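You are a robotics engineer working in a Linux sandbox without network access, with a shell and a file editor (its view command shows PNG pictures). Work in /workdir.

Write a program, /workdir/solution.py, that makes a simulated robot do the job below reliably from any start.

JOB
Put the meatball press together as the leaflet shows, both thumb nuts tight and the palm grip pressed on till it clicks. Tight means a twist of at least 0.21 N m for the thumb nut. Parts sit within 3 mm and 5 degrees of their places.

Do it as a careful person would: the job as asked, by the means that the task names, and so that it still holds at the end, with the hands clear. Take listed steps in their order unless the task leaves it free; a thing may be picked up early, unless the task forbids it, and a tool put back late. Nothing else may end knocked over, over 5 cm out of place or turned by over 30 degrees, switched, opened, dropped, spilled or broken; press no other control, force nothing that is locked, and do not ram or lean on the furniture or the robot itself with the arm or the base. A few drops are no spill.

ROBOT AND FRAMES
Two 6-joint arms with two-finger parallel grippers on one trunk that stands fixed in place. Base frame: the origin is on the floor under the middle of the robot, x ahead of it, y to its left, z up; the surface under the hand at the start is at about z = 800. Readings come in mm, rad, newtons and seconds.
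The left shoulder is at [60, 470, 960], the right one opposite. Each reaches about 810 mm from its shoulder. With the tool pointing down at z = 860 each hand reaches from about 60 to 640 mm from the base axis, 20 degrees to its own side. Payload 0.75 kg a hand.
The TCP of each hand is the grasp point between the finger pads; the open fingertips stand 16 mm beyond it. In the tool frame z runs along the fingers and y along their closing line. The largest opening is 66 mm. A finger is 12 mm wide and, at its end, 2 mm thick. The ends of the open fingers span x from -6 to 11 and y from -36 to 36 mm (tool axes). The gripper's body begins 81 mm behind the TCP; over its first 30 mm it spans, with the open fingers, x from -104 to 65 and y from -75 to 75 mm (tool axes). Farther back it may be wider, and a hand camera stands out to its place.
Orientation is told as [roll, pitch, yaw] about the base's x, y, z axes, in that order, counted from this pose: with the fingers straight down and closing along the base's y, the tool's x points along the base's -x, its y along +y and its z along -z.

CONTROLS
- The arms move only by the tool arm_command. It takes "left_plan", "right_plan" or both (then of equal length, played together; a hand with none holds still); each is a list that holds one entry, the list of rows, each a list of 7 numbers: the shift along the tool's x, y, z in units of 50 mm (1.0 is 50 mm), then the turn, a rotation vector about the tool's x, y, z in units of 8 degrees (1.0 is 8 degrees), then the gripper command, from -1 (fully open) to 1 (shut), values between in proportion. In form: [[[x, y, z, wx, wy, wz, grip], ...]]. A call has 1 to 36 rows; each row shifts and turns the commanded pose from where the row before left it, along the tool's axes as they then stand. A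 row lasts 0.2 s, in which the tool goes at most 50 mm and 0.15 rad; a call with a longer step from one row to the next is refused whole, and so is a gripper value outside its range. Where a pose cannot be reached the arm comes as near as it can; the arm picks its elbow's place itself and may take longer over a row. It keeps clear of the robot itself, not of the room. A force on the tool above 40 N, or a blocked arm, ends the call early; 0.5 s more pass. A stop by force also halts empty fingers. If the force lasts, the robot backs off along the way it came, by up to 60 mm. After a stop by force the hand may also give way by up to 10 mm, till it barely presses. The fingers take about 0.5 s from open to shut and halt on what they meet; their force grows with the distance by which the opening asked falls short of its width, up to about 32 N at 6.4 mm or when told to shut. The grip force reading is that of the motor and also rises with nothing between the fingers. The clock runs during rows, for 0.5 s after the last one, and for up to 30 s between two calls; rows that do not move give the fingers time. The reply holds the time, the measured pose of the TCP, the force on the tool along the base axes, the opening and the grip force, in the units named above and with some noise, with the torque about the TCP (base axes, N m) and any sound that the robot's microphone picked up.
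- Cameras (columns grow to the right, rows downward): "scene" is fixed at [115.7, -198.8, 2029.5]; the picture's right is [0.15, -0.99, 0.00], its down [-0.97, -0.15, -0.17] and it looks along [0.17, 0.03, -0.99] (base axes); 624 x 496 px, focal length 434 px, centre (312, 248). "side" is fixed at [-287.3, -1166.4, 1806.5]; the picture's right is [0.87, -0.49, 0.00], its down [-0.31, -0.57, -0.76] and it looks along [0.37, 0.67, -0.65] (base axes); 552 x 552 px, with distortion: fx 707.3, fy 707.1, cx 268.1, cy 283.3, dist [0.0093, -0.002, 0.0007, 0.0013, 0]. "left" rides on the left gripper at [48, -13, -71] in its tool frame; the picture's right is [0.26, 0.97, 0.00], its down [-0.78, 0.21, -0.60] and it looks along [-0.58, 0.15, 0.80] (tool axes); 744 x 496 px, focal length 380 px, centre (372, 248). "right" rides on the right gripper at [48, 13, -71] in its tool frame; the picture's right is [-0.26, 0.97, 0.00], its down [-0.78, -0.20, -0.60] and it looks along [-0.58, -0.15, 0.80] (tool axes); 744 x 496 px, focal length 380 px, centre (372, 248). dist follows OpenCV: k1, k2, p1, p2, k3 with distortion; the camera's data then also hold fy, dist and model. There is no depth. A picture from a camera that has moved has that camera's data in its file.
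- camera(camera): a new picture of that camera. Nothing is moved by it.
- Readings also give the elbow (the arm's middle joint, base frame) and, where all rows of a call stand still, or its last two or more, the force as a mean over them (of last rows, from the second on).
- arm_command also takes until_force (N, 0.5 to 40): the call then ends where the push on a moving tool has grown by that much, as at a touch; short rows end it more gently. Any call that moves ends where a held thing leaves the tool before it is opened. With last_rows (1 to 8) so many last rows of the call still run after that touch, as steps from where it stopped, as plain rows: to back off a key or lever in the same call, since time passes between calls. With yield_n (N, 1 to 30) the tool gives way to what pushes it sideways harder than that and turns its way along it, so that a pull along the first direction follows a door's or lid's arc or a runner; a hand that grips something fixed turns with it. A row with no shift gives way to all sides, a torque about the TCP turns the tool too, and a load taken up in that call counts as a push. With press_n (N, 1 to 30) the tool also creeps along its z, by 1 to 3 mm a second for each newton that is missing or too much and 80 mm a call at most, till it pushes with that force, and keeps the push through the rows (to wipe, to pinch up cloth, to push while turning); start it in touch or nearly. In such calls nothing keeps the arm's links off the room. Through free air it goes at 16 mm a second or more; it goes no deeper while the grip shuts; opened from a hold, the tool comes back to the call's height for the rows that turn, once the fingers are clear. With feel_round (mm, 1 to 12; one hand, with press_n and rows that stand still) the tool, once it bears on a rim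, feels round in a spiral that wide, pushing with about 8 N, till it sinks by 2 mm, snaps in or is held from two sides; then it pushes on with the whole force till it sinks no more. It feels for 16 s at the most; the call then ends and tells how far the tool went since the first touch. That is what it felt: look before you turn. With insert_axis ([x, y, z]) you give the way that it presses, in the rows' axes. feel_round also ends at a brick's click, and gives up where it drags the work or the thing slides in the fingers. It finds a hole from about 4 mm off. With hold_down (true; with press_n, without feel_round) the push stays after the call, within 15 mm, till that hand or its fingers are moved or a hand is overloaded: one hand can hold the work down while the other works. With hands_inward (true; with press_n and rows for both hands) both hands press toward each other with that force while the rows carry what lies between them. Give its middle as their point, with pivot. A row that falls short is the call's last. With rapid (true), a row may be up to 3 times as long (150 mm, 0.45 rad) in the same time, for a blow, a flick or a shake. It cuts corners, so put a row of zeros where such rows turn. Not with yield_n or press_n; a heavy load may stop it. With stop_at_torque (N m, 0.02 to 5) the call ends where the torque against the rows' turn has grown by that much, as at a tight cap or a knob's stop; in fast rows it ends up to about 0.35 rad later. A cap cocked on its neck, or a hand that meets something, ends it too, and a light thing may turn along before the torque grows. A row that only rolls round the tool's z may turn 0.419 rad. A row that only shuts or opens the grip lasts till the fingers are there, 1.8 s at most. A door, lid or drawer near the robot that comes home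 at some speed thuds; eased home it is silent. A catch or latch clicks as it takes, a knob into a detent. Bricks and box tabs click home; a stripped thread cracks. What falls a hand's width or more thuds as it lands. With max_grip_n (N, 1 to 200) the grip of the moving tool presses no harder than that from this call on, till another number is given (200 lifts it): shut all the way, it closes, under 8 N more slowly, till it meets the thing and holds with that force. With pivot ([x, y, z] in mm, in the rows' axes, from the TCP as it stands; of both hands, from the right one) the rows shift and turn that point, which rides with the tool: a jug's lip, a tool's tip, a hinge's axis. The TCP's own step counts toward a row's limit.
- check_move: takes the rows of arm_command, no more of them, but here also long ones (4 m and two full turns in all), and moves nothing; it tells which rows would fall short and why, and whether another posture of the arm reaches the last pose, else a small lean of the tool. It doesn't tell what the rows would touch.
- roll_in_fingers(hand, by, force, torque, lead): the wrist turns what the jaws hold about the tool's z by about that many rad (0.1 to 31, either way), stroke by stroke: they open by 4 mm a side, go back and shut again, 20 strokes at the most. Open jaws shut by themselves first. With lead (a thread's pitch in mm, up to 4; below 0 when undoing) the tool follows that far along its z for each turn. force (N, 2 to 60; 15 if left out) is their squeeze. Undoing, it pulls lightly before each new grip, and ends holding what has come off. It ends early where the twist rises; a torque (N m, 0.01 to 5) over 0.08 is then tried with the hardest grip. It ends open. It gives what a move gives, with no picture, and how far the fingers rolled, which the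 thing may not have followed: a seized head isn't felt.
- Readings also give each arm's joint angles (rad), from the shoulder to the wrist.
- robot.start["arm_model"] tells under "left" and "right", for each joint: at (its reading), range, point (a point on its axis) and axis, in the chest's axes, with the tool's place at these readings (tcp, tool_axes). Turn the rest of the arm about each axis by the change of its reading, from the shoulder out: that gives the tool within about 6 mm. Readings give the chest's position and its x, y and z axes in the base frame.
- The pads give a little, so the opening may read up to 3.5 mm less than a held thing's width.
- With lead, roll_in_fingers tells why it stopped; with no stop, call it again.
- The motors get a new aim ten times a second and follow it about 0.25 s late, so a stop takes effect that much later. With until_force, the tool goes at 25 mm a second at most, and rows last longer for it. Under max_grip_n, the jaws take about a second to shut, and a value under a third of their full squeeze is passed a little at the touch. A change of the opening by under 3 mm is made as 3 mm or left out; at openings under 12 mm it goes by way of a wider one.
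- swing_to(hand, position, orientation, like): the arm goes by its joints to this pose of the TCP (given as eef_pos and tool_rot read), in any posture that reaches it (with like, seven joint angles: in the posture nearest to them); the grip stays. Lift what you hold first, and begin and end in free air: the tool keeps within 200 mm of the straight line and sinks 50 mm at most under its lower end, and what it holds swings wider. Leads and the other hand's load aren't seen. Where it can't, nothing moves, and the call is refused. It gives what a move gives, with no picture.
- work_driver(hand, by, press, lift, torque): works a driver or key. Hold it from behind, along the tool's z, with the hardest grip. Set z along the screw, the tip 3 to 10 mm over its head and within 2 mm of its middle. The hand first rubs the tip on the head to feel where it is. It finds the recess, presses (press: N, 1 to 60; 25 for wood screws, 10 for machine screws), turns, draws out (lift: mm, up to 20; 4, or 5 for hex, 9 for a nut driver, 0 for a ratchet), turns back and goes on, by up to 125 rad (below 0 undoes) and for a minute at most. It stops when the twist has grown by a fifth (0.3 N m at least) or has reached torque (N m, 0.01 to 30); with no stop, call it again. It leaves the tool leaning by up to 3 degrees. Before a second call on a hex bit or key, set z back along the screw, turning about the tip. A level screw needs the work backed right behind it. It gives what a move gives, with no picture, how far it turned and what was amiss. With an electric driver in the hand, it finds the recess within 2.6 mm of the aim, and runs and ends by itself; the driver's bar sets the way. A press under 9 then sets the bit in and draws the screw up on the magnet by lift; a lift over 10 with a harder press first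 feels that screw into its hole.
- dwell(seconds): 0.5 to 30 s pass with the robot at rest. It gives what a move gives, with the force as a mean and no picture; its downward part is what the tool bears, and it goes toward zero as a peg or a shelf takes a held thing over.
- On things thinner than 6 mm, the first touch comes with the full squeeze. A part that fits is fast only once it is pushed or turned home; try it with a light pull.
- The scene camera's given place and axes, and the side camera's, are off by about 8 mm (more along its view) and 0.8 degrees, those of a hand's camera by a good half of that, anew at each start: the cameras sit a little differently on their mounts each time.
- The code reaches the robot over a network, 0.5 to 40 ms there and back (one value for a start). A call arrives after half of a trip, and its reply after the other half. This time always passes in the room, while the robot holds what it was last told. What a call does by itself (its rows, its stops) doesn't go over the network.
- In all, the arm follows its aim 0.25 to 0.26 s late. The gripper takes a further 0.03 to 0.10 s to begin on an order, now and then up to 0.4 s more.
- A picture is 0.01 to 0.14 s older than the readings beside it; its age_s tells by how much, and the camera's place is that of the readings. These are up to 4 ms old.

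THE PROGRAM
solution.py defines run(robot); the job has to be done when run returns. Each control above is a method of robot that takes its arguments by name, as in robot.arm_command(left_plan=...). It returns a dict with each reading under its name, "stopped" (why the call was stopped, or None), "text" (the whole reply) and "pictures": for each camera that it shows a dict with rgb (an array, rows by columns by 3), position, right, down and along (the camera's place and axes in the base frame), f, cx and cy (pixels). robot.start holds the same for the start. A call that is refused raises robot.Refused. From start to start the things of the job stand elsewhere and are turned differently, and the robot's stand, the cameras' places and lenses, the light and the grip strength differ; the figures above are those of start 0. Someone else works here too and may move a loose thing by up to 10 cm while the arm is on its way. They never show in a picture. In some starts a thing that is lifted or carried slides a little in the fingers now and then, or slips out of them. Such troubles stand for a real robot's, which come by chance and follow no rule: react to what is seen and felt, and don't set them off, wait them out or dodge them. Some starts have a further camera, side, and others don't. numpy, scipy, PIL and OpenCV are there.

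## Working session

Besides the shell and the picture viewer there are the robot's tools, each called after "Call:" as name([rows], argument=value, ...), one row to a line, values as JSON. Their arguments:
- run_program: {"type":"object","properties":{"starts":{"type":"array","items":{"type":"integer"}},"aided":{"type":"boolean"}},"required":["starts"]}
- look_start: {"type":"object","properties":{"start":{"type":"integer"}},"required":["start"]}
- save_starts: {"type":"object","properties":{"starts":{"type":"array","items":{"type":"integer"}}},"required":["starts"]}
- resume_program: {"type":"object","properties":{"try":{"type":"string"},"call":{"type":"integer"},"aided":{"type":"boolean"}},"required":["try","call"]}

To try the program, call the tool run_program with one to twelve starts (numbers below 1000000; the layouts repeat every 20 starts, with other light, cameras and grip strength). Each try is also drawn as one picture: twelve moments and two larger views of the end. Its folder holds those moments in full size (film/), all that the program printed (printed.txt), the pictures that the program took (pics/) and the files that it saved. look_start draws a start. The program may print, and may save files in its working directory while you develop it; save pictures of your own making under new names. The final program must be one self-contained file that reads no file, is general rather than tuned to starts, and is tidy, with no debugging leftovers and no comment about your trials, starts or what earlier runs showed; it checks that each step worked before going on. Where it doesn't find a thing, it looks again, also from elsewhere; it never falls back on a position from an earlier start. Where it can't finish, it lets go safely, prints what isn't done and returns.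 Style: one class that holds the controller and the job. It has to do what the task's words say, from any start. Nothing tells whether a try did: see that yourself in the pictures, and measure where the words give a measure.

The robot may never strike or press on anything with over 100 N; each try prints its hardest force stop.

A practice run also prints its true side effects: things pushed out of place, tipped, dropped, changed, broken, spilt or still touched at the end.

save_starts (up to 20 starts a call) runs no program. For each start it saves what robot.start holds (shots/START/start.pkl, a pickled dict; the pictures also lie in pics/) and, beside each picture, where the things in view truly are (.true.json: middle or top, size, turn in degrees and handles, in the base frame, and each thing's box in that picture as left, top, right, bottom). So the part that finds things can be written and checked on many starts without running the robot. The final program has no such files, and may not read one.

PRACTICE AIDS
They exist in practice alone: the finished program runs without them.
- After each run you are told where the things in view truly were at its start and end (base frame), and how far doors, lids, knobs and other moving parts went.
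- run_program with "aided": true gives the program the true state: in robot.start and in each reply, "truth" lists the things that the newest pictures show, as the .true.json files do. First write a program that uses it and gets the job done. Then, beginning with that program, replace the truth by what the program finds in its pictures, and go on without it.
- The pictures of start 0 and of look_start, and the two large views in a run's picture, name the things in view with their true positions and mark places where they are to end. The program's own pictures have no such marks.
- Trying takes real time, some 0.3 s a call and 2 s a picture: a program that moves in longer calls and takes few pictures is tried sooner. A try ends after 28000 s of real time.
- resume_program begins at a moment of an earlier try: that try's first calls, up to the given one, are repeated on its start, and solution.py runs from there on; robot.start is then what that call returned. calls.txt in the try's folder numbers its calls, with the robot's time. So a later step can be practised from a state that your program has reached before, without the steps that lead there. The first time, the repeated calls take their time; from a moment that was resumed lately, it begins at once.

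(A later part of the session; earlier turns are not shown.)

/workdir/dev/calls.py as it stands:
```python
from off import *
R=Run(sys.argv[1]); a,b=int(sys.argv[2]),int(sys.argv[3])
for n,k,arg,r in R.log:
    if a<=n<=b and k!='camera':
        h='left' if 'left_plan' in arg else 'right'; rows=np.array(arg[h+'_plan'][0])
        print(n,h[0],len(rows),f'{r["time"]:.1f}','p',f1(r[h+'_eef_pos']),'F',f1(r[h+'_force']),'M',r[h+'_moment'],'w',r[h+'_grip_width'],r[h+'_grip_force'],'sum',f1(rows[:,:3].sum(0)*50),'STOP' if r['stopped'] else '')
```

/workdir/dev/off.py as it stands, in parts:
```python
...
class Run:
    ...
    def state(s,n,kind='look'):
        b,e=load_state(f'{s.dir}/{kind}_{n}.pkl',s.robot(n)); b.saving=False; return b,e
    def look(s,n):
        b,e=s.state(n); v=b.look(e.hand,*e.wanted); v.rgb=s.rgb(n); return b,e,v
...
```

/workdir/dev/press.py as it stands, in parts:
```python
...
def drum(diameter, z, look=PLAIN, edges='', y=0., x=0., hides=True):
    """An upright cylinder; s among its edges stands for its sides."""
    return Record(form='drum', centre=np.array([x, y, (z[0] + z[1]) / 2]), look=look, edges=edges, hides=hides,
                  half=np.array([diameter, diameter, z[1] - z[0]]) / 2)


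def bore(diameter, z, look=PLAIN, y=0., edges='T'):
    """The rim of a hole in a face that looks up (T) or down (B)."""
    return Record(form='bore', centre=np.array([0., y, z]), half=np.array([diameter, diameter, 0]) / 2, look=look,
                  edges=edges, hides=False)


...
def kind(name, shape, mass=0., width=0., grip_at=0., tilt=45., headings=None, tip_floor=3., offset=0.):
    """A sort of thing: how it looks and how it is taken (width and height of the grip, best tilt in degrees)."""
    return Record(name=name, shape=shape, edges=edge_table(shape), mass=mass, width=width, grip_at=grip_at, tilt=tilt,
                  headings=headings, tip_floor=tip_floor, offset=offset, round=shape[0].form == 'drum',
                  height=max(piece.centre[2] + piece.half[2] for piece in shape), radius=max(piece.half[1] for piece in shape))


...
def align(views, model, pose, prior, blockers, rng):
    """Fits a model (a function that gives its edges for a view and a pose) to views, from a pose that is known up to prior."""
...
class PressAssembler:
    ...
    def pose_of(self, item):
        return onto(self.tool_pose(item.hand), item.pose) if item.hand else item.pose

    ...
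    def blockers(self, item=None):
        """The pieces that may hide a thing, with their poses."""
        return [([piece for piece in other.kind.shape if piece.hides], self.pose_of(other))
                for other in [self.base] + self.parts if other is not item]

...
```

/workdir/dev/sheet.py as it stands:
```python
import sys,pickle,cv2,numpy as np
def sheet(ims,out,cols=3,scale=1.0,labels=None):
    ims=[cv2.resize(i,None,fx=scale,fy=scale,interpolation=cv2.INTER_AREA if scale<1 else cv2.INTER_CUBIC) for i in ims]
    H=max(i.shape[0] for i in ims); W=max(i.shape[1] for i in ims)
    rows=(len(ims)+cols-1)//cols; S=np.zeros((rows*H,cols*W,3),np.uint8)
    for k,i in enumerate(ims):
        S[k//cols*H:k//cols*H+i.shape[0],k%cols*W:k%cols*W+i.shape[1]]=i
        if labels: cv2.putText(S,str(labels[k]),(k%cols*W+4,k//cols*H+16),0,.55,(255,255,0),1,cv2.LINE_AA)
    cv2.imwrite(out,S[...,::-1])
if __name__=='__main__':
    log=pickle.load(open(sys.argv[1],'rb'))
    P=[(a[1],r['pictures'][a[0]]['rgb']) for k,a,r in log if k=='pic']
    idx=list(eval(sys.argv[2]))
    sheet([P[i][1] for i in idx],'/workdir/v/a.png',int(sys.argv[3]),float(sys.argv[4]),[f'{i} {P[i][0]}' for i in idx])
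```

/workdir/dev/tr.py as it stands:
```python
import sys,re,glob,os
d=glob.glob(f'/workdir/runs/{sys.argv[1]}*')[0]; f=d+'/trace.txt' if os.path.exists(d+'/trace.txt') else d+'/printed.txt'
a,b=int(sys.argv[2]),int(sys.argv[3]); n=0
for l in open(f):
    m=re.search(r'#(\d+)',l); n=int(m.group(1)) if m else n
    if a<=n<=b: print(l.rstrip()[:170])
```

```bash
cd /workdir/dev; python3 tr.py 029_start1 0 2000 | cut -c1-130 | awk 'NR<175'; cp /workdir/runs/029_start1/film.png /workdir/v/a.png; python3 -c "
import cv2; im=cv2.imread('/workdir/v/a.png'); print(im.shape)"
```

```text
  found cradle plate 0.66 at(63.8,205.3,15.3) e(1.8,0.3,0.3) t0/0
  found bridge bar 0.62 at(-12.3,205,12.4) e(1.7,0,-0.6) t0/0
  found long spacer 0.61 at(-65.9,114.4,39.4) e(1.1,-0.6,0.4) t0/0
  found short spacer 0.59 at(-12.6,322.3,25.5) e(1.4,1.3,-0.5) t0/0
  found palm grip 0.56 at(-9.2,-362.1,15.8) e(0.8,-1.1,-0.2) t0/0
  found long spacer 0.56 at(-9.8,365.7,39.7) e(1.2,1.7,0.7) t0/0
  found plunger 0.54 at(-78,-188.3,54.1) e(0,-0.3,0.1) t1/0
  found short spacer 0.54 at(-116.6,305.8,17) e(0.4,1.8,0) t0/0
  found seal ring 0.45 at(50.9,-235.8,10.6) e(0.9,-0.8,0.6) t0/0
  found barrel 0.45 at(50.5,-325.9,28.3) e(0.5,-0.9,-0.7) t0/0
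  found thumb nut 0.34 at(-49.5,-283.7,6.8) e(0.5,-0.7,-0.2) t1/0
  found thumb nut 0.34 at(-115.6,-252.2,-0.7) e(0.4,-0.2,-1.7) t21/24
  found catch cup 0.33 at(51.2,347.2,17.7) e(1.2,1.2,-0.3) t0/0
  found brass die 0.33 at(50.6,-150.7,13.7) e(0.6,-0.7,0.7) t1/0
  missing [] real 144
== catch cup left (-120,40,0) y0 cost 3.5 #33 t57 real 145
  #35 l B41/104/s4 49/23/s3 at(48.5,345.1,18.2) e(-1.5,-0.9,0.2) t1/0
  #37 l B45/101/s4 51/22/s3 at(48.8,345.5,18.3) e(-1.2,-0.5,0.3) t1/0
  #41 l B45/82/s1 56/17/s1 at(49.7,347.3,60.9) e(-0.3,0.3,0.9) t1/0
  #45 r B52/131/s2 - at(1.5,2.2,56.4) e(0.5,0.2,1.4) t1/1
  #46 l B56/55/s8 57/18/s0 at(0.6,2.1,57.1) e(-0.4,0.1,2.1) t1/1
  #51 r B51/132/s0 - at(-0.1,0.3,49.8) e(-0.1,0.3,1.8) t0/1
  #52 l B60/56/s3 42/13/s0! at(-0.1,0.3,49.8) e(-0.1,0.3,1.8) t0/1
  #53 wiggle 1.2 to 16: 26.9 F(-3.2,0.1,6.7) w52.0
  #54 wiggle 2.5 to 16: 25.0 F(0.8,-4.5,4.8) w51.9
  #55 r B50/128/s1 - at(2.5,-0.4,42.7) e(1.5,0.6,0.7) t1/3
  #56 l B61/52/s5 35/12/s4! at(1.9,-0.8,42.6) e(0.9,0.2,0.6) t1/3
  #58 r B50/129/s0 - at(1.8,-0.7,49.8) e(-0.2,0.3,0.8) t0/3
  #59 l B58/52/s4 24/8/s1! at(2.2,-0.9,50) e(0.2,0.1,1) t0/3
  #68 r B50/130/s1 - at(1,-0.1,50.5) e(1,0.9,0.5) t0/2
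  #69 l B59/55/s1 32/12/s1! at(0.7,-0.2,50.4) e(0.7,0.8,0.4) t0/2
  #73 wiggle 1.2 to 16: 21.1 F(1.6,-3.1,1.9) w51.9
  #74 r B51/132/s0 - at(0.8,-0.4,38.9) e(0.8,0.6,0.9) t0/1
  #75 l B62/45/s2 29/9/s1! at(0.8,-0.9,39) e(0.8,0.1,1) t0/1
  #75 release at 21.1 F(1.6,-3.1,1.9) w51.9
  #79 r B51/151/s1 40/10/s1 at(-0.8,0.1,37.4) e(0.2,1.1,-0.6) t0/0
  #80 l B61/67/s2 46/22/s9 at(-0.8,-1.4,38.2) e(0.2,-0.4,0.2) t1/0
== short spacer left (80,55,0) y-62 cost 4.3 #80 t155 real 288
  #83 l B- 84/45/s1 at(-13.4,323,26.1) e(0.6,2,0.1) t0/0 long spacer:20/7/s4!
  #85 l B- 84/40/s1 at(-13.6,322.4,26.2) e(0.4,1.4,0.2) t0/0 long spacer:26/7/s5!
  #89 l B- 88/40/s0 at(-13,323.1,68.8) e(0,1.1,0.8) t0/0
  #94 r B49/175/s2 82/30/s0 at(-0.3,-62.7,220.7) e(-0.3,0.3,0.7) t0/0
  #95 l B26/6/s1! 87/40/s1 at(-0.2,-62.7,220.6) e(-0.2,0.3,0.6) t0/0
  #99 wiggle 1.2 to 173: 179.4 F(2.3,-6.4,-0.1) w18.6
  #100 r B49/172/s0 76/26/s0 at(-0.7,-61.9,205.6) e(0.3,0.1,0.6) t1/1
  #101 l B31/11/s1 84/38/s2 at(-0.6,-62,205.3) e(0.4,0,0.3) t1/1
  #103 wiggle 1.2 to 16: 21.4 F(3.4,-8.9,-2.2) w18.6
  #103 release at 21.4 F(3.4,-8.9,-2.2) w18.6
  #107 r B48/143/s0 49/22/s0 at(0,-61.6,46.1) e(0,0.4,0.1) t0/0
  #108 l B44/70/s1 65/31/s0 at(0,-61.9,46.4) e(0,0.1,0.4) t0/0
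== short spacer left (80,50,180) y62 cost 4.7 #108 t214 real 371
  #112 l B- 79/54/s3 at(-116.7,304.9,17.1) e(0.3,0.9,0.1) t0/0
  #115 l B- 74/47/s1 at(-116.6,304.9,17.2) e(0.4,0.9,0.2) t0/0
  #119 l B- 94/30/s0 at(-115.7,306.1,62.6) e(0.3,1.1,-0.4) t0/0
  #123 r B41/98/s8 64/32/s1 at(0.5,63.6,228.8) e(-0.5,1.6,0.8) t0/1
  #124 l B53/85/s4 78/25/s3 at(0.5,62.4,228.8) e(-0.5,0.4,0.8) t1/1
  #129 r B40/95/s1 66/32/s0 at(0.3,62.4,218.1) e(0.3,0.4,0.1) t0/0
  #130 l B56/86/s1 82/26/s1 at(0.2,62,218.1) e(0.2,0,0.1) t0/0
  #131 wiggle 1.2 to 173: 174.2 F(11.3,-4.7,0.5) w18.9
  #132 r B45/98/s2 55/27/s0 at(-0.8,62.9,200.1) e(-0.8,0.9,0.1) t1/0
  #133 l B57/82/s3 88/28/s1 at(-0.6,61.9,200.2) e(-0.6,-0.1,0.2) t0/0
  #134 release at 20.4 F(-1.2,0.3,4) w18.9
  #138 r B41/83/s2 74/29/s0 at(-0.5,62.2,45.8) e(-0.5,1.2,-0.2) t0/0
  #139 l B71/70/s8 84/42/s1 at(-0.6,61.5,46.1) e(-0.6,0.5,0.1) t0/0
== cradle plate left (5,45,0) y0 cost 4.5 #139 t273 real 441
  #142 l B- 89/104/s1 at(61.1,205.1,16.2) e(-0.9,0.1,1.2) t0/0
  #145 l B- 79/77/s2 at(61.1,205.1,16.2) e(-0.9,0.1,1.2) t0/0
  #150 l B- 64/62/s0 at(59.9,207.3,58.4) e(-1.1,0.3,0.4) t0/0
  #154 r B47/99/s3 24/17/s2! at(0.9,0.4,200.5) e(-1.1,-0.6,0.5) t0/0
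  #155 l B48/16/s0 69/67/s0 at(1.2,0.4,200.7) e(-0.8,-0.6,0.7) t0/0
  #159 r B46/98/s1 25/17/s3! at(0.2,-0.3,200.4) e(-0.8,-0.3,1.4) t0/0
  #160 l B43/15/s0 70/68/s0 at(0.2,-0.3,200.5) e(-0.8,-0.3,1.5) t0/0
  #161 wiggle 1.2 to 173: 188.0 F(3.1,-9.4,7.9) w55.2
  #162 wiggle 2.5 to 173: 188.0 F(4.5,-10.8,9) w55.2
  #163 r B49/93/s0 28/20/s1 at(2.1,-2.7,195.1) e(0.1,0.3,1.1) t0/0
  #164 l B44/15/s0 66/65/s4 at(2,-2.8,195.2) e(0,0.2,1.2) t0/0
  #166 r B47/102/s0 26/17/s0! at(2.8,-4.1,204.4) e(-0.2,0.9,0.4) t0/0
  #167 l B44/15/s0 71/70/s0 at(2.7,-4,204.4) e(-0.3,1,0.4) t0/0
  #170 r B47/97/s0 27/19/s0 at(0.7,-0.1,200.3) e(0.7,0.9,0.3) t1/0
  #171 l B47/15/s0 64/63/s2 at(0.5,-0.2,200.3) e(0.5,0.8,0.3) t0/0
  #172 wiggle 1.2 to 173: 177.1 F(5.3,-10.3,-0.5) w55.2
  #173 r B48/85/s1 38/27/s0 at(-1,0.5,185) e(0,0.5,1) t1/1
  #174 l B41/25/s1 62/53/s4 at(-1,0.1,184.5) e(0,0.1,0.5) t1/1
  #175 STOPPED stopped in row 9 (left hand): the force on the tool passed its limit at 49 N (the readings are from after the stop)
  #176 STOPPED stopped in row 9 (left hand): the force on the tool passed its limit at 47 N (the readings are from after the stop)
  #176 wiggle 1.2 to 68: 169.4 F(-3.5,5.1,-0.4) w55.2
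  #177 STOPPED stopped in row 9 (left hand): the force on the tool passed its limit at 44 N (the readings are from after the stop)
  #177 wiggle 2.5 to 68: 169.4 F(-6.2,8.5,-0.1) w55.2
Trouble: the cradle plate sticks above its seat
  #181 l B- 54/55/s7 at(57.4,205.2,49.7) e(-0.6,0.2,0.7) t8/8
== cradle plate left (5,45,0) y0 cost 4.5 #185 t355 real 577
  #187 l B- 88/105/s1 at(60.1,204.1,16.4) e(1.1,1.1,1.4) t0/0
  #190 l B- 79/76/s1 at(60.1,204,16.3) e(1.1,1,1.3) t0/0
  #194 l B- 66/64/s0 at(58.9,206.3,56.8) e(1.9,1.3,0.8) t0/0
  #198 r B48/106/s1 23/16/s0! at(0.2,-0.8,204) e(-0.8,1.2,1) t0/0
  #199 l B44/15/s0 68/66/s0 at(0.4,-1.1,204.2) e(-0.6,0.9,1.2) t0/0
  #201 r B47/100/s0 24/17/s0! at(-0.5,0.3,200.9) e(-0.5,0.3,0.9) t0/0
  #202 l B44/15/s0 67/65/s0 at(-0.6,0.3,200.9) e(-0.6,0.3,0.9) t0/0
  #203 wiggle 1.2 to 173: 169.6 F(4.9,-9.3,-1.8) w55.2
  #204 r B51/85/s1 42/28/s1 at(0.6,0.6,176.7) e(-0.4,1.6,0.7) t0/1
  #205 l B35/20/s4 59/37/s4 at(0.2,-0.5,176.5) e(0.2,0.5,0.5) t0/1
  #206 release at 72.0 F(-1.4,-0.9,8.7) w55.2
  #210 r B42/77/s1 85/56/s0 at(0,0.1,79.7) e(0,1.1,0.7) t0/0
  #211 l B45/26/s5 83/81/s5 at(-0.3,-1,80.5) e(-0.3,0,1.5) t0/0
== brass die right (120,40,0) y0 cost 3.0 #211 t392 real 637
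  #214 r B45/93/s4 36/36/s1 at(50.1,-150,13.9) e(0.1,0,0.9) t2/0
  #217 r B59/74/s1 31/31/s5 at(50.2,-150.3,13.9) e(0.2,-0.3,0.9) t2/0
  #221 r B48/69/s2 36/33/s0 at(48.4,-152.1,50.3) e(0.4,-0.1,1.3) t0/0
  #226 l B51/69/s4 47/16/s1 at(-0.4,-0.6,108.7) e(0.6,-0.6,1.7) t1/0
  #227 r B41/24/s1 30/27/s3 at(-0.8,-0.2,108.6) e(0.2,-0.2,1.6) t1/0
  #230 wiggle 1.2 to 76: 81.7 F(2.1,3,1) w38.0
  #231 l B50/72/s0 48/7/s1! at(0.8,0,95.1) e(-0.2,0,1.1) t1/0
  #232 r B41/17/s0 36/24/s1 at(0.1,-0.1,93.6) e(-0.9,-0.1,-0.4) t1/0
  #232 release at 80.1 F(2.1,3,1) w38.0
  #236 l B50/96/s0 21/12/s0! at(0,0,93.5) e(-1,0,0.5) t0/0
  #237 r B36/26/s0 39/31/s4 at(-1.1,-0.2,94.4) e(-2.1,-0.2,1.4) t1/0
== seal ring right (-80,20,180) y0 cost 11.9 #237 t438 real 707
  #240 r B74/15/s0 88/59/s2 at(50.7,-235.4,10.7) e(0.7,-0.4,0.7) t0/0
  #243 r B- 78/46/s1 at(50.7,-235.4,10.6) e(0.7,-0.4,0.6) t0/0
  #252 r B0/0/s0! 87/42/s6 at(51.3,-239.2,55.6) e(0.3,-1.2,-1.4) t6/13
Trouble: the seal ring cannot be fitted as it lies in the fingers
  #254 r B- 87/42/s0 at(50.7,-234.1,51.4) e(-0.3,-1.1,-1.6) t3/12
== seal ring right (-80,20,180) y0 cost 11.8 #258 t473 real 748
  #260 r B72/12/s0 86/59/s2 at(54.4,-235.6,10.4) e(0.4,-0.6,0.4) t0/0
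  #263 r B- 77/45/s0 at(54.4,-235.6,10.4) e(0.4,-0.6,0.4) t0/0
  #271 r B0/0/s0! 87/43/s6 at(55.4,-240.1,51.5) e(0.4,-0.1,-1.5) t4/3
  #276 l B39/66/s1 43/20/s2 at(-4.1,-0.4,117.6) e(-0.1,-0.4,0.6) t3/3 brass die:18/10/s2!
  #277 r B52/65/s3 55/26/s6 at(-4,0.4,117.3) e(0,0.4,0.3) t4/3 plunger:20/8/s2! brass die:23/15/s4!
  #286 l B39/65/s2 49/24/s1 at(-2.2,-1.4,114.7) e(-0.2,-0.4,0.7) t0/1 brass die:19/11/s1!
  #287 r B47/57/s3 68/33/s4 at(-2.1,-0.8,114.5) e(-0.1,0.2,0.5) t1/1 plunger:21/10/s2! brass die:18/11/s3!
  #296 wiggle 1.2 to 102: 104.7 F(7.8,15.2,2.3) w4.5
  #297 l B39/66/s1 43/22/s5 at(-1.4,-1.1,108.2) e(-0.4,-1.1,1.2) t3/3
  #298 r B47/52/s3 55/26/s3 at(-1.3,-0.1,108.1) e(-0.3,-0.1,1.1) t3/3 plunger:22/9/s2! brass die:24/15/s1!
  #298 release at 105.5 F(7.8,15.2,2.3) w4.5
  #302 l B39/67/s7 56/22/s5 at(-0.1,-1.6,98.1) e(-0.1,-0.6,1.1) t1/0 brass die:18/10/s0!
  #303 r B42/76/s5 65/32/s1 at(-0.1,-1.9,97.7) e(-0.1,-0.9,0.7) t1/0 brass die:19/18/s0!
== barrel right (-10,35,0) y0 cost 3.2 #303 t535 real 833
  #307 r B- 5/4/s0! at(50.4,-326.5,28.8) e(49.4,-14.5,-0.2) t0/0
Trouble: the barrel is not where it was
  #311 r B-
  #313 r B-
  found barrel 0.54 at(1.3,-312.7,29) e(0.3,-0.7,0) t0/0
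  missing [] real 856
== barrel right (-70,50,0) y0 cost 3.3 #313 t564 real 857
  #315 r B- 52/43/s3 at(1.8,-311,29) e(0.8,1,0) t1/0
  #318 r B- 32/25/s7 at(1.8,-311.4,28.7) e(0.8,0.6,-0.3) t1/0
  #322 r B- 36/27/s3 at(1.7,-311.5,73.8) e(0.7,0.5,0.8) t2/1
  #326 l B54/85/s3 35/5/s0! at(-1.3,-0.4,142.2) e(-0.3,-0.4,1.2) t0/2 brass die:10/3/s2!
  #327 r B43/31/s7 40/7/s2! at(-1.1,0.2,142.4) e(-1.1,0.2,1.4) t1/2
  #336 wiggle 1.2 to 96: 101.8 F(0.6,-0.1,-0.7) w46.3
  #337 l B51/83/s2 43/8/s0! at(-0.5,0,130.8) e(-0.5,0,0.8) t1/2
  #338 r B41/27/s2 69/11/s4 at(-2.2,0.1,130.4) e(-2.2,0.1,0.4) t2/2
  #338 release at 101.4 F(0.6,-0.1,-0.7) w46.3
  #342 l B51/86/s1 52/28/s1 at(-0.1,-0.7,128.7) e(-0.1,0.3,-0.3) t1/0
  #343 r B35/28/s1 45/37/s3 at(-0.2,-0.5,128.7) e(-0.2,0.5,-0.3) t1/0
== plunger left (-40,50,0) y0 cost 2.8 #343 t610 real 920
  #346 l B84/16/s1 70/41/s1 at(-76,-189.2,54.4) e(2,-1.2,0.4) t0/0
  #348 l B- 48/28/s2 at(-76.7,-188.6,54.5) e(1.3,-0.6,0.5) t0/0
  #352 l B- 71/27/s0 at(-76.5,-188,90.4) e(1.5,-1,-0.6) t1/1
  #356 r B32/50/s1 58/59/s2 at(-1.6,0.8,221.9) e(-0.6,-0.2,0.9) t1/0
  #357 l B- 55/20/s1 at(-1.7,0.7,222) e(-0.7,-0.3,1) t0/0
  #359 r B32/50/s2 65/67/s1 at(-0.1,-0.3,217.4) e(-0.1,0.7,1.4) t1/0
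  #360 l B- 64/24/s1 at(-0.1,-0.4,217.5) e(-1.1,0.6,1.5) t1/0
  #361 wiggle 1.2 to 144: 142.6 F(4.4,-8.9,1) w8.5
  #362 r B32/51/s0 59/27/s0 at(0.1,-0.1,196.3) e(0.1,-0.1,1.3) t0/1 barrel:19/13/s10!
  #363 l B26/8/s4! 58/21/s0 at(0.1,0,196.2) e(0.1,0,1.2) t0/1
  #364 release at 108.5 F(-1.3,0.8,8.1) w8.5
  #368 r B39/62/s2 59/27/s4 at(-0.6,1.1,162.3) e(-0.6,1.1,1.3) t0/0
  #369 l B35/26/s5 47/24/s5 at(-1.3,0.1,161.8) e(-1.3,0.1,0.8) t0/0
== long spacer right (40,50,0) y-62 cost 4.0 #369 t658 real 994
  #372 r B84/33/s7 85/64/s1 at(-69.7,114.5,40.6) e(-2.7,-0.5,1.6) t0/0
  #375 r B85/29/s3 45/39/s2 at(-69,115.1,40.4) e(-2,0.1,1.4) t0/0
  #379 r B71/31/s1 75/29/s0 at(-69.7,114.8,78.6) e(-2.7,-0.2,0.6) t1/1
  #384 l B40/60/s1 89/58/s0 at(2.4,-62,231.6) e(-0.6,0,0.6) t1/1
(1000, 1280, 3)
```

View /workdir/v/a.png

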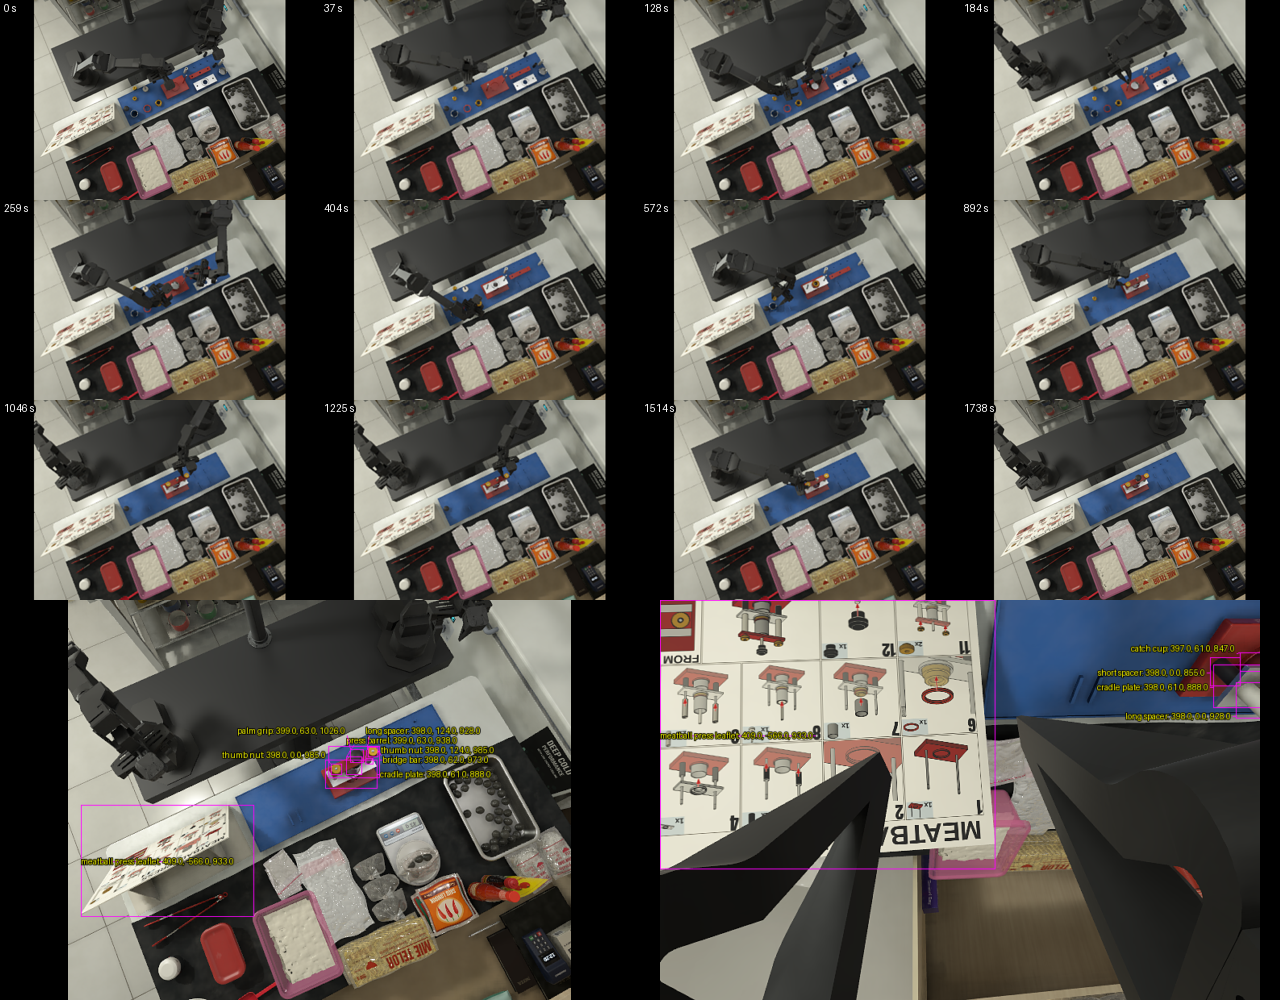

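```bash
cd /workdir/dev; export OPENBLAS_NUM_THREADS=1; grep -n "left the tool" /workdir/runs/*/printed.txt | cut -c1-220; grep -n -B7 -A3 "left the tool" /workdir/runs/029_start8/printed.txt | cut -c1-200; python3 tr.py 029_start1 384 2000 | cut -c1-110 | awk 'NR<62'
```

```text
/workdir/runs/010_start8/printed.txt:4:  #12 STOPPED stopped in row 7 (left hand): the held thing left the tool; the commanded pose is now the measured one
/workdir/runs/010_start8/printed.txt:5:  #12 TEXT ['stopped in row 7 (left hand): the held thing left the tool; the commanded pose is now the measured one']
/workdir/runs/013_start8/printed.txt:18:  #41 STOPPED stopped in row 5 (right hand): the held thing left the tool; the commanded pose is now the measured one
/workdir/runs/013_start8/printed.txt:19:  #41 TEXT ['stopped in row 5 (right hand): the held thing left the tool; the commanded pose is now the measured one']
/workdir/runs/019_start8/printed.txt:96:  #78 STOPPED stopped in row 22 (right hand): the held thing left the tool; the commanded pose is now the measured one
/workdir/runs/019_start8/printed.txt:97:  #78 TEXT ['stopped in row 22 (right hand): the held thing left the tool; the commanded pose is now the measured one']
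/workdir/runs/020_start8/printed.txt:44:  #32 STOPPED stopped in row 4 (right hand): the held thing left the tool; the commanded pose is now the measured one
/workdir/runs/020_start8/printed.txt:45:  #32 TEXT ['stopped in row 4 (right hand): the held thing left the tool; the commanded pose is now the measured one']
/workdir/runs/020_start8/printed.txt:55:  #42 STOPPED stopped in row 4 (right hand): the held thing left the tool; the commanded pose is now the measured one
/workdir/runs/020_start8/printed.txt:56:  #42 TEXT ['stopped in row 4 (right hand): the held thing left the tool; the commanded pose is now the measured one']
/workdir/runs/029_start8/printed.txt:157:  #361 STOPPED stopped in row 10 (left hand): the held thing left the tool; the commanded pose is now the measured one
/workdir/runs/029_start8/printed.txt:158:Trouble: the left arm was stopped: stopped in row 10 (left hand): the held thing left the tool; the commanded pose is now the measured one
150-  #345 release at 81.3 F(0.8,1.2,8.7) w18.6
151-  #349 r B39/11/s0 67/49/s2 at(-0.1,61.6,120.7) e(0.9,-0.4,1.7) t0/0
152-  #350 l B50/17/s2 75/48/s2 at(-0.9,62.5,120.5) e(0.1,0.5,1.5) t0/0
153-== bridge bar left (270,30,0) y0 cost 3.5 #350 t640 real 948
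154-  #353 l B91/68/s4 74/78/s1 at(-14.1,206.2,13.6) e(-0.1,1.2,0.6) t0/0
155-  #356 l B78/49/s1 62/86/s5 at(-14.1,205.9,13.6) e(-0.1,0.9,0.6) t0/0
156-  #360 l B97/26/s1 47/44/s0 at(-13.3,204.2,59.1) e(-0.3,0.2,1.1) t0/0
157:  #361 STOPPED stopped in row 10 (left hand): the held thing left the tool; the commanded pose is now the measured one
158:Trouble: the left arm was stopped: stopped in row 10 (left hand): the held thing left the tool; the commanded pose is now the measured one
159-  #363 l B92/60/s1
160-  #365 l B82/19/s1
161-  found bridge bar 0.68 at(142.6,185.1,-3.7) e(1.6,1.1,0.3) t0/0
  #384 l B40/60/s1 89/58/s0 at(2.4,-62,231.6) e(-0.6,0,0.6) t1/1
  #385 r B46/11/s0 63/26/s2 at(2.4,-62.1,231.3) e(-0.6,-0.1,0.3) t0/1
  #394 l B41/61/s2 90/59/s0 at(0.1,-61.6,234.1) e(0.1,0.4,1.1) t0/1
  #395 r B38/10/s1 69/28/s2 at(0.2,-61.7,233.7) e(0.2,0.3,0.7) t0/1
  #396 wiggle 1.2 to 173: 171.0 F(2.6,3.3,-1.5) w17.7
  #397 l B44/57/s0 76/50/s0 at(-0.8,-62.9,211) e(-0.8,0.1,1) t0/0
  #398 r B38/9/s1 59/24/s5 at(-0.9,-62.9,210.5) e(-0.9,0.1,0.5) t0/0
  #399 release at 80.6 F(0.5,-0.1,8.2) w17.7
  #403 l B40/38/s0 40/28/s1 at(-0.1,-62.3,120.1) e(-1.1,0.7,1.1) t0/0
  #404 r B35/10/s4 68/46/s3 at(0,-62.4,119.8) e(-1,0.6,0.8) t0/0
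== long spacer left (90,55,0) y62 cost 4.2 #404 t714 real 1076
  #407 l B- 34/27/s1 at(-10.9,365.4,40.2) e(0.1,1.4,1.2) t0/0
  #409 l B- 28/17/s0 at(-10.8,365.4,40.1) e(0.2,1.4,1.1) t0/0
  #415 l B- 26/11/s0! at(-10.2,365.9,85) e(-0.2,1.9,0) t0/0
  #421 r B28/27/s1 44/28/s0 at(-0.2,62.5,233.9) e(-1.2,-0.5,0.9) t1/0
  #422 l B24/6/s1! 59/26/s1 at(-0.2,62.8,233.8) e(-1.2,-0.2,0.8) t0/0
  #426 wiggle 1.2 to 173: 173.9 F(11.8,-5,1.3) w18.9
  #427 r B28/22/s1 42/27/s1 at(-1,61.9,213.6) e(-1,-1.1,0.6) t1/0
  #428 l B28/7/s1! 60/27/s3 at(-0.7,62.5,213.5) e(-0.7,-0.5,1.5) t0/0
  #429 release at 80.8 F(1.3,-0.1,6.4) w18.9
  #433 r B40/16/s0 61/37/s1 at(-0.6,62.1,120.3) e(-0.6,0.1,1.3) t0/0
  #434 l B48/18/s2 56/36/s2 at(-0.2,62.2,120.3) e(-0.2,0.2,1.3) t0/0 barrel:22/6/s1!
== bridge bar left (270,30,0) y0 cost 3.7 #434 t776 real 1150
  #437 l B76/61/s1 79/84/s0 at(-14,205.8,13.4) e(0,0.8,0.4) t0/0
  #439 l B87/56/s2 62/67/s7 at(-14.1,205.9,13.2) e(-0.1,0.9,0.2) t0/0
  #443 l B96/21/s0 52/51/s0 at(-15.5,204.7,56.4) e(-0.5,0.7,0.4) t0/0
  #446 r B20/10/s2! 59/56/s0 at(-3.7,-0.4,233.2) e(0.3,0.6,1.2) t0/0
  #447 l B- 54/51/s2 at(-4,-0.3,233.2) e(0,0.7,1.2) t0/0
  #451 r B17/8/s2! 62/57/s1 at(0,0.2,224) e(0,0.2,1) t1/0
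  #452 l B- 56/53/s1 at(-0.2,0.4,224) e(-0.2,0.4,1) t1/0
  #457 wiggle 1.2 to 200: 201.7 F(5.7,-4.1,-0.6) w29.6
  #458 r B22/11/s1! 56/44/s0 at(-0.2,0.2,206.9) e(-0.2,0.2,0.9) t0/1
  #459 l B- 65/55/s2 at(-0.2,0.3,206.8) e(-0.2,0.3,0.8) t0/1
  #460 r B18/9/s2! 57/44/s0 at(-0.2,0.2,207) e(-0.2,0.2,1) t1/1
  #461 l B- 62/51/s5 at(-0.2,0.2,206.9) e(-0.2,0.2,0.9) t0/1
  #466 r B17/6/s0! 56/49/s1 at(0.1,0,197.8) e(0.1,0,0.8) t1/1
  #467 l B- 67/57/s2 at(0.2,0,197.8) e(0.2,0,0.8) t1/1
  #470 wiggle 1.2 to 173: 174.8 F(8.5,-8.5,1) w29.6
  #471 r B30/5/s2! 47/45/s0 at(-0.1,0.4,179.8) e(-0.1,0.4,0.8) t1/1
  #472 l B50/4/s1! 66/41/s1 at(-0.6,0.4,180) e(-0.6,0.4,1) t1/1
  #473 release at 159.9 F(0.9,-2.1,5.8) w29.6
  #477 r B21/8/s1! 54/52/s4 at(0.5,0.1,164.5) e(0.5,0.1,0.5) t1/0
  #478 l B40/7/s1 76/69/s2 at(0.5,0,164.5) e(0.5,0,0.5) t0/0
== thumb nut right (-180,35,0) y-62 cost 4.5 #478 t832 real 1229
  #481 r B- 33/25/s1 at(-117.6,-250.2,-0.6) e(-1.6,1.8,-1.6) t22/24
  #484 r B- 29/21/s3 at(-117.7,-250.2,-0.5) e(-1.7,1.8,-1.5) t22/24
  #488 r B- 53/25/s1 at(-116.3,-248.3,45.4) e(-0.3,0.7,-0.6) t24/23
  #492 l B31/11/s1 40/8/s1! at(-0.9,-60.1,210.1) e(0.1,0.9,0.1) t1/1
  #493 r B43/14/s2 44/22/s1 at(-1.7,-60.7,210.8) e(-0.7,0.3,0.8) t1/1
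  #502 l B24/7/s1! 45/8/s0! at(-0.4,-61.2,200) e(-0.4,-0.2,0) t0/1
  #503 r B46/7/s0 43/21/s0 at(-0.3,-60.8,199.9) e(-0.3,0.2,-0.1) t1/1
  #507 wiggle 1.2 to 173: 176.7 F(4.7,7,4.5) w27.8
  #508 l B28/4/s1! 43/8/s0! at(-0.2,-61.8,184.2) e(-0.2,0.2,0.2) t1/0
  #509 r B- 46/22/s0 at(0,-62.1,184.3) e(0,-0.1,0.3) t0/0
  #509 release at 176.8 F(4.7,7,4.5) w27.8
  #513 l B27/3/s0! 39/25/s1 at(0.1,-62.5,183.9) e(0.1,-0.5,-0.1) t0/0
  #514 r B- 39/29/s1 at(-0.1,-62.2,184.1) e(-0.1,-0.2,0.1) t1/0
== thumb nut right (-70,45,0) y62 cost 7.3 #514 t887 real 1301
  #517 r B- 43/30/s1 at(-50.7,-283.3,7.1) e(-0.7,-0.3,0.1) t1/0
  #519 r B- 37/25/s9 at(-50.6,-283.4,7.4) e(-0.6,-0.4,0.4) t1/0
  #522 r B- 38/18/s0 at(-51.2,-281.2,54.5) e(-1.2,0.8,0.5) t1/1
```

```bash
cd /workdir/runs; for r in 010 013 019 020; do echo "--- $r"; grep -B4 -A3 "STOPPED.*left the tool" ${r}_start8/printed.txt | grep -v TEXT | cut -c1-170; done; cd ../dev; python3 calls.py 029_start8 357 362; ls /workdir/runs | sed 's/_start/:/' | tr '\n' ' '
```

```text
--- 010
== catch cup left [-120.00   40.00    0.00] 0 3.8
#9 20.0 at grasp err [ 0.44 -0.02  0.86] [-1.57  0.54 -5.14] F [-0.3, -0.4, -4.9] M [0.0, -0.13, 0.11] w 65.9 0.0
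#10 21.9 closed err [ 0.72  0.27  1.10] [-2.99 -1.69 -6.04] F [2.8, 0.8, 0.2] M [-0.11, 0.15, -0.01] w 52.4 30.2
  #12 STOPPED stopped in row 7 (left hand): the held thing left the tool; the commanded pose is now the measured one
#12 24.3 lifted  F [-3.8, -0.5, 0.3] M [-0.06, -0.16, 0.13] w 0.0 23.6
place cost 1.9864571666330373 heading -0.1442599066301759
--- 013
[checkpoint 133 seal ring]
== seal ring right [-30.00  35.00   0.00] 0 4.0
#38 313.3 at grasp err [ 0.21  0.28 -0.13] [ 1.54 -0.40 -1.93] F [5.2, 5.6, -4.1] M [-0.13, 0.1, -0.12] w 65.6 0.0
#39 316.4 closed err [ 0.52 -0.31  0.28] [-1.81  0.14  6.22] F [2.5, 1.3, -0.2] M [0.16, -0.01, 0.15] w 43.5 3.0
  #41 STOPPED stopped in row 5 (right hand): the held thing left the tool; the commanded pose is now the measured one
#41 318.4 lifted  F [-1.1, -2.3, -0.8] M [0.15, -0.02, 0.11] w 25.7 0.1
place cost 1.997934955942931 heading 0.22192197669907485
--- 019
   nut ((array([  0.00, -63.00, 176.00]), array([ 169.00,  184.00]), 0, -108.0), [([348.0, 11.0], -91.0)])
#77 910.3 shut err [ 0.97 -6.02  1.84] [  4.06  -2.90 -14.62] F [-3.5, -3.1, -0.5] M [0.23, -0.3, -0.26] w 27.8 30.1
   nut ((array([  0.00, -63.00, 176.00]), array([ 169.00,  184.00]), 0, -108.0), [([348.0, 11.0], -91.0)])
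[checkpoint 399 shut]
  #78 STOPPED stopped in row 22 (right hand): the held thing left the tool; the commanded pose is now the measured one
#78 915.5 turned err [-23.58   5.19  -2.42] [-4.74 10.88 38.20] F [-0.9, -2.7, -0.8] M [0.11, -0.11, 0.06] w 0.0 21.3
   nut ((array([  0.00, -63.00, 176.00]), array([ 169.00,  184.00]), 0, -109.0), [([348.0, 11.0], -90.0)])
--- 020
#30 920.1 at 30.0 err [ 8.33 -1.07  0.78] [  4.42 -15.52  -2.53] F [5.1, -0.9, -0.4] M [0.36, -0.06, 0.26] w 26.2 29.8
      nut -110.0 [([355.0, 6.0], -97.0)]
#31 921.7 at 10.0 err [12.94 -3.78  1.29] [ -1.00 -16.91  -7.90] F [5.4, -3.0, 0.5] M [0.36, -0.05, 0.32] w 22.4 29.7
      nut -111.0 [([354.0, 5.0], -97.0)]
  #32 STOPPED stopped in row 4 (right hand): the held thing left the tool; the commanded pose is now the measured one
#32 923.1 at -10.0 err [18.51 -7.38  5.44] [  8.39 -30.17  54.70] F [2.9, 9.9, 3.1] M [-0.12, 0.12, -0.1] w 0.0 24.0
      nut -111.0 [([355.0, 5.0], -97.0)]
--
#40 936.0 at 90.0 err [-0.76  3.88  0.06] [ 4.70 -3.31  3.17] F [11.7, 14.4, -0.4] M [-0.01, 0.2, 0.14] w 25.4 30.6
      nut -111.0 [([355.0, 4.0], -97.0)]
#41 937.6 at 70.0 err [ 3.26  3.05  0.72] [  4.41 -25.90  15.33] F [14.8, 17.8, -0.3] M [0.05, 0.12, 0.32] w 23.2 30.2
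      nut -117.0 [([360.0, 0.0], -102.0)]
  #42 STOPPED stopped in row 4 (right hand): the held thing left the tool; the commanded pose is now the measured one
#42 939.1 at 50.0 err [ 0.29  3.20  9.03] [ 23.36 -13.32  79.09] F [-2.5, -2.4, -3.0] M [0.15, -0.2, -0.01] w 0.0 23.4
      nut -119.0 [([362.0, -2.0], -104.0)]
357 l 2 655.4 p (333.5,216.6,836.3) F (-5.3,2.7,2.3) M [-0.02, 0.08, -0.01] w 43.5 0.0 sum (-0.7,1.5,-0.3) 
358 l 4 656.9 p (334.8,216,836.8) F (-1.1,1.7,3.5) M [0.07, 0.24, -0.2] w 29.7 30.0 sum (0,0,0) 
359 l 7 658.8 p (333.7,216.1,881.2) F (0.9,-1,-7.2) M [-0.04, -0.23, 0.19] w 29.7 29.9 sum (-28.6,-0.5,-46.4) 
361 l 35 662.3 p (498.1,201,954.8) F (-0.8,0.6,-0.3) M [-0.03, -0.07, 0.11] w 0.0 21.8 sum (-282,80.9,38.6) STOP
362 l 27 668.3 p (425.4,236,1027.2) F (-6.7,4.3,-2.6) M [-0.19, -0.21, 0.03] w 65.6 0.1 sum (10,-34.3,-75.6) 
002:3 003:8 004:8 005:8 006:3 006:8 007:3 007:8 008:8 009:8 010:8 011:8 012:8 013:8 014:8 015:8 016:8 017:8 018:8 019:8 020:8 021:8 022:8 023:8 024:8 025:8 026:8 027:0 027:1 027:2 027:3 027:4 027:5 027:6 027:7 027:8 027:9 028:8 029:0 029:1 029:3 029:8 
```

```bash
cd /workdir/dev; export OPENBLAS_NUM_THREADS=1; python3 off.py 029_start1 '[45,52,226,227,326,327]' 260 3 | tail -6
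```

```text
  #45 r B52/131/s2 - at(1.5,2.2,56.4) e(0.5,0.2,1.4) t1/1
  #52 l B60/56/s3 42/13/s0! at(-0.1,0.3,49.8) e(-0.1,0.3,1.8) t0/1
  #226 l B51/69/s4 47/16/s1 at(-0.4,-0.6,108.7) e(0.6,-0.6,1.7) t1/0
  #227 r B41/24/s1 30/27/s3 at(-0.8,-0.2,108.6) e(0.2,-0.2,1.6) t1/0
  #326 l B54/85/s3 35/5/s0! at(-1.3,-0.4,142.2) e(-0.3,-0.4,1.2) t0/2 brass die:10/3/s2!
  #327 r B43/31/s7 40/7/s2! at(-1.1,0.2,142.4) e(-1.1,0.2,1.4) t1/2
```

View /workdir/v/a.png

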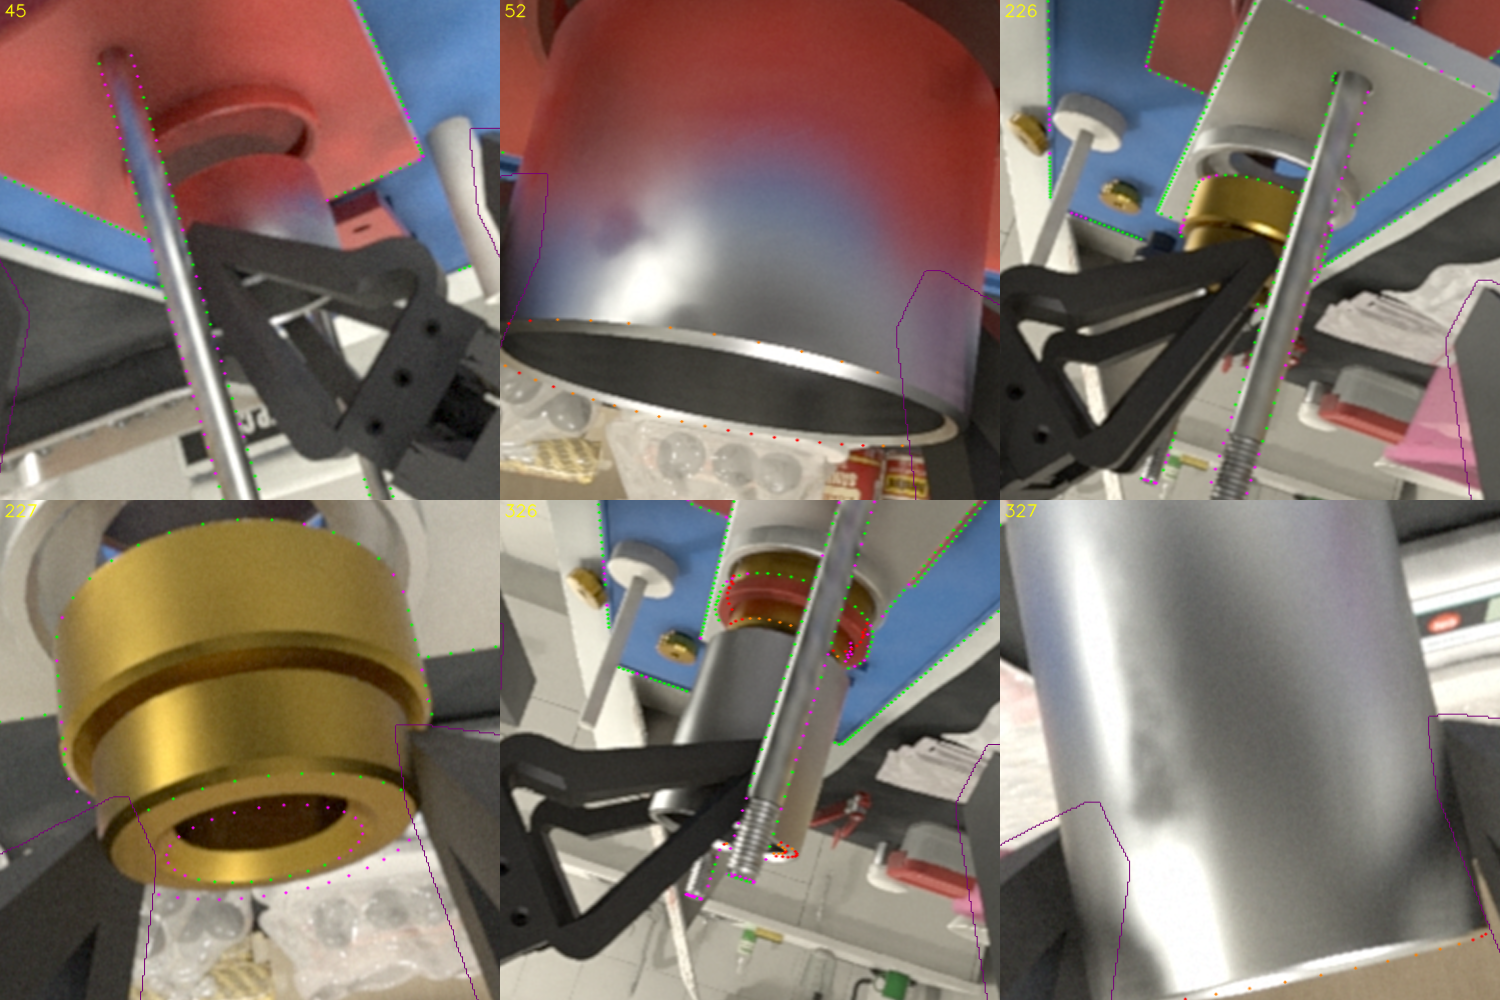

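```bash
cd /workdir/dev; export OPENBLAS_NUM_THREADS=1; cat > shape_fit.py <<'EOF'
from off import *
import io,contextlib
def gather(runs,sort,limit=30):
    out=[]
    for r in runs:
        R=Run(r)
        for n in R.looks:
            b,e=R.state(n)
            if e.wanted and e.wanted[0].kind is sort: out.append((R,n))
    out=out[::max(1,len(out)//limit)]; res=[]
    for R,n in out:
        with contextlib.redirect_stdout(io.StringIO()): b,e,v=R.look(n)
        w=e.wanted[0]; v.rgb=None; res.append((v,b.pose_of(w),b.blockers(w),n))
    return res
PR=np.diag([.8,.8,.8,.015,.015,.001])**2
def score(data,shape):
    k=kind('x',shape); rng=np.random.default_rng(0); s=c=0
    for v,p,bl,n in data:
        f=align([v],partial(outline,k),p,PR,bl,rng); s+=f.support-.5*f.surprise; c+=f.count
    return s,c
def tune(data,make,p,steps,rounds=2):
    p=list(p); f=lambda p:(lambda s,c:s-.25*c)(*score(data,make(*p)))
    best=f(p); print('start',p,np.round(score(data,make(*p))))
    for r in range(rounds):
        for i in range(len(p)):
            for d in (steps/2**r,-steps/2**r):
                moved=False
                while True:
                    q=list(p); q[i]=round(q[i]+d,2); x=f(q)
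                    if x<=best: break
                    p,best,moved=q,x,True
                if moved: break
        print(p,np.round(score(data,make(*p))),flush=True)
    return p
RUNS=['029_start1','029_start8','029_start3','029_start0']
EOF
cat > t1.py <<'EOF'
from shape_fit import *
d=gather(RUNS,DIE,24); print(len(d),np.round(score(d,DIE.shape)))
mk=lambda D,z0,z1,S,z2,T,B:[drum(D,(z0,z1),BRASS,'tsb'),drum(D-3,(0,15)),drum(S,(15,z2),BRASS,'Ts'),drum(T,(z2,27),BRASS,'T'),bore(B,27)]
tune(d,mk,[45.5,0,13.5,38,25,34.5,23],.6)
del d
d=gather(RUNS,BARREL,24); print(len(d),np.round(score(d,BARREL.shape)))
mk=lambda D,z1,T,B,H:[drum(D,(0,z1),PLAIN,'sb'),drum(T,(z1,H),WHITE,'T'),bore(B,H,WHITE)]
tune(d,mk,[47,55,47,40,58],.6)
EOF
cat > t2.py <<'EOF'
from shape_fit import *
d=gather(RUNS,CUP,24); print(len(d),np.round(score(d,CUP.shape)))
mk=lambda D,z0,T,B,H:[drum(D,(z0,H-1.5),PLAIN,'sb'),drum(T,(H-1.5,H),WHITE,'T'),bore(B,H,WHITE)]
tune(d,mk,[54,0,54,50,35.7],.6)
del d
d=gather(RUNS,NUT,24); print(len(d),np.round(score(d,NUT.shape)))
mk=lambda D,z0,z1,T,B,E:[drum(E,(0,z0),BRASS,'sb'),drum(D,(z0,z1),BRASS,'Tsb'),drum(T,(z1,15),BRASS,'T'),bore(B,15)]
tune(d,mk,[29.5,5.5,14,27,7.5,17],.6)
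EOF
(timeout 550 python3 t1.py > t1.out 2>&1 & timeout 550 python3 t2.py > t2.out 2>&1; wait); cat t1.out t2.out
```

```text
31 [ 823. 2270.]
start [45.5, 0, 13.5, 38, 25, 34.5, 23] [ 904. 2808.]
[45.5, 0.6, 13.5, 38.6, 26.2, 36.3, 27.8] [1431. 3060.]
[45.5, 0.9, 13.8, 38.9, 26.2, 36.3, 28.1] [1483. 3086.]
28 [ 674. 1655.]
start [47, 55, 47, 40, 58] [ 796. 2891.]
[49.4, 55, 47.6, 40, 58] [ 848. 2850.]
[49.4, 55.3, 47.3, 40, 58] [ 850. 2851.]
26 [393. 776.]
start [54, 0, 54, 50, 35.7] [1021. 2227.]
[54.6, 1.2, 54.6, 50, 36.3] [1082. 2217.]
[54.6, 1.2, 54.6, 50, 36.3] [1082. 2217.]
36 [ 766. 1906.]
start [29.5, 5.5, 14, 27, 7.5, 17] [1146. 2906.]
[29.5, 6.1, 14.6, 28.2, 8.1, 17] [1293. 3081.]
[29.8, 6.1, 14.3, 27.6, 8.4, 17.3] [1329. 3063.]
```

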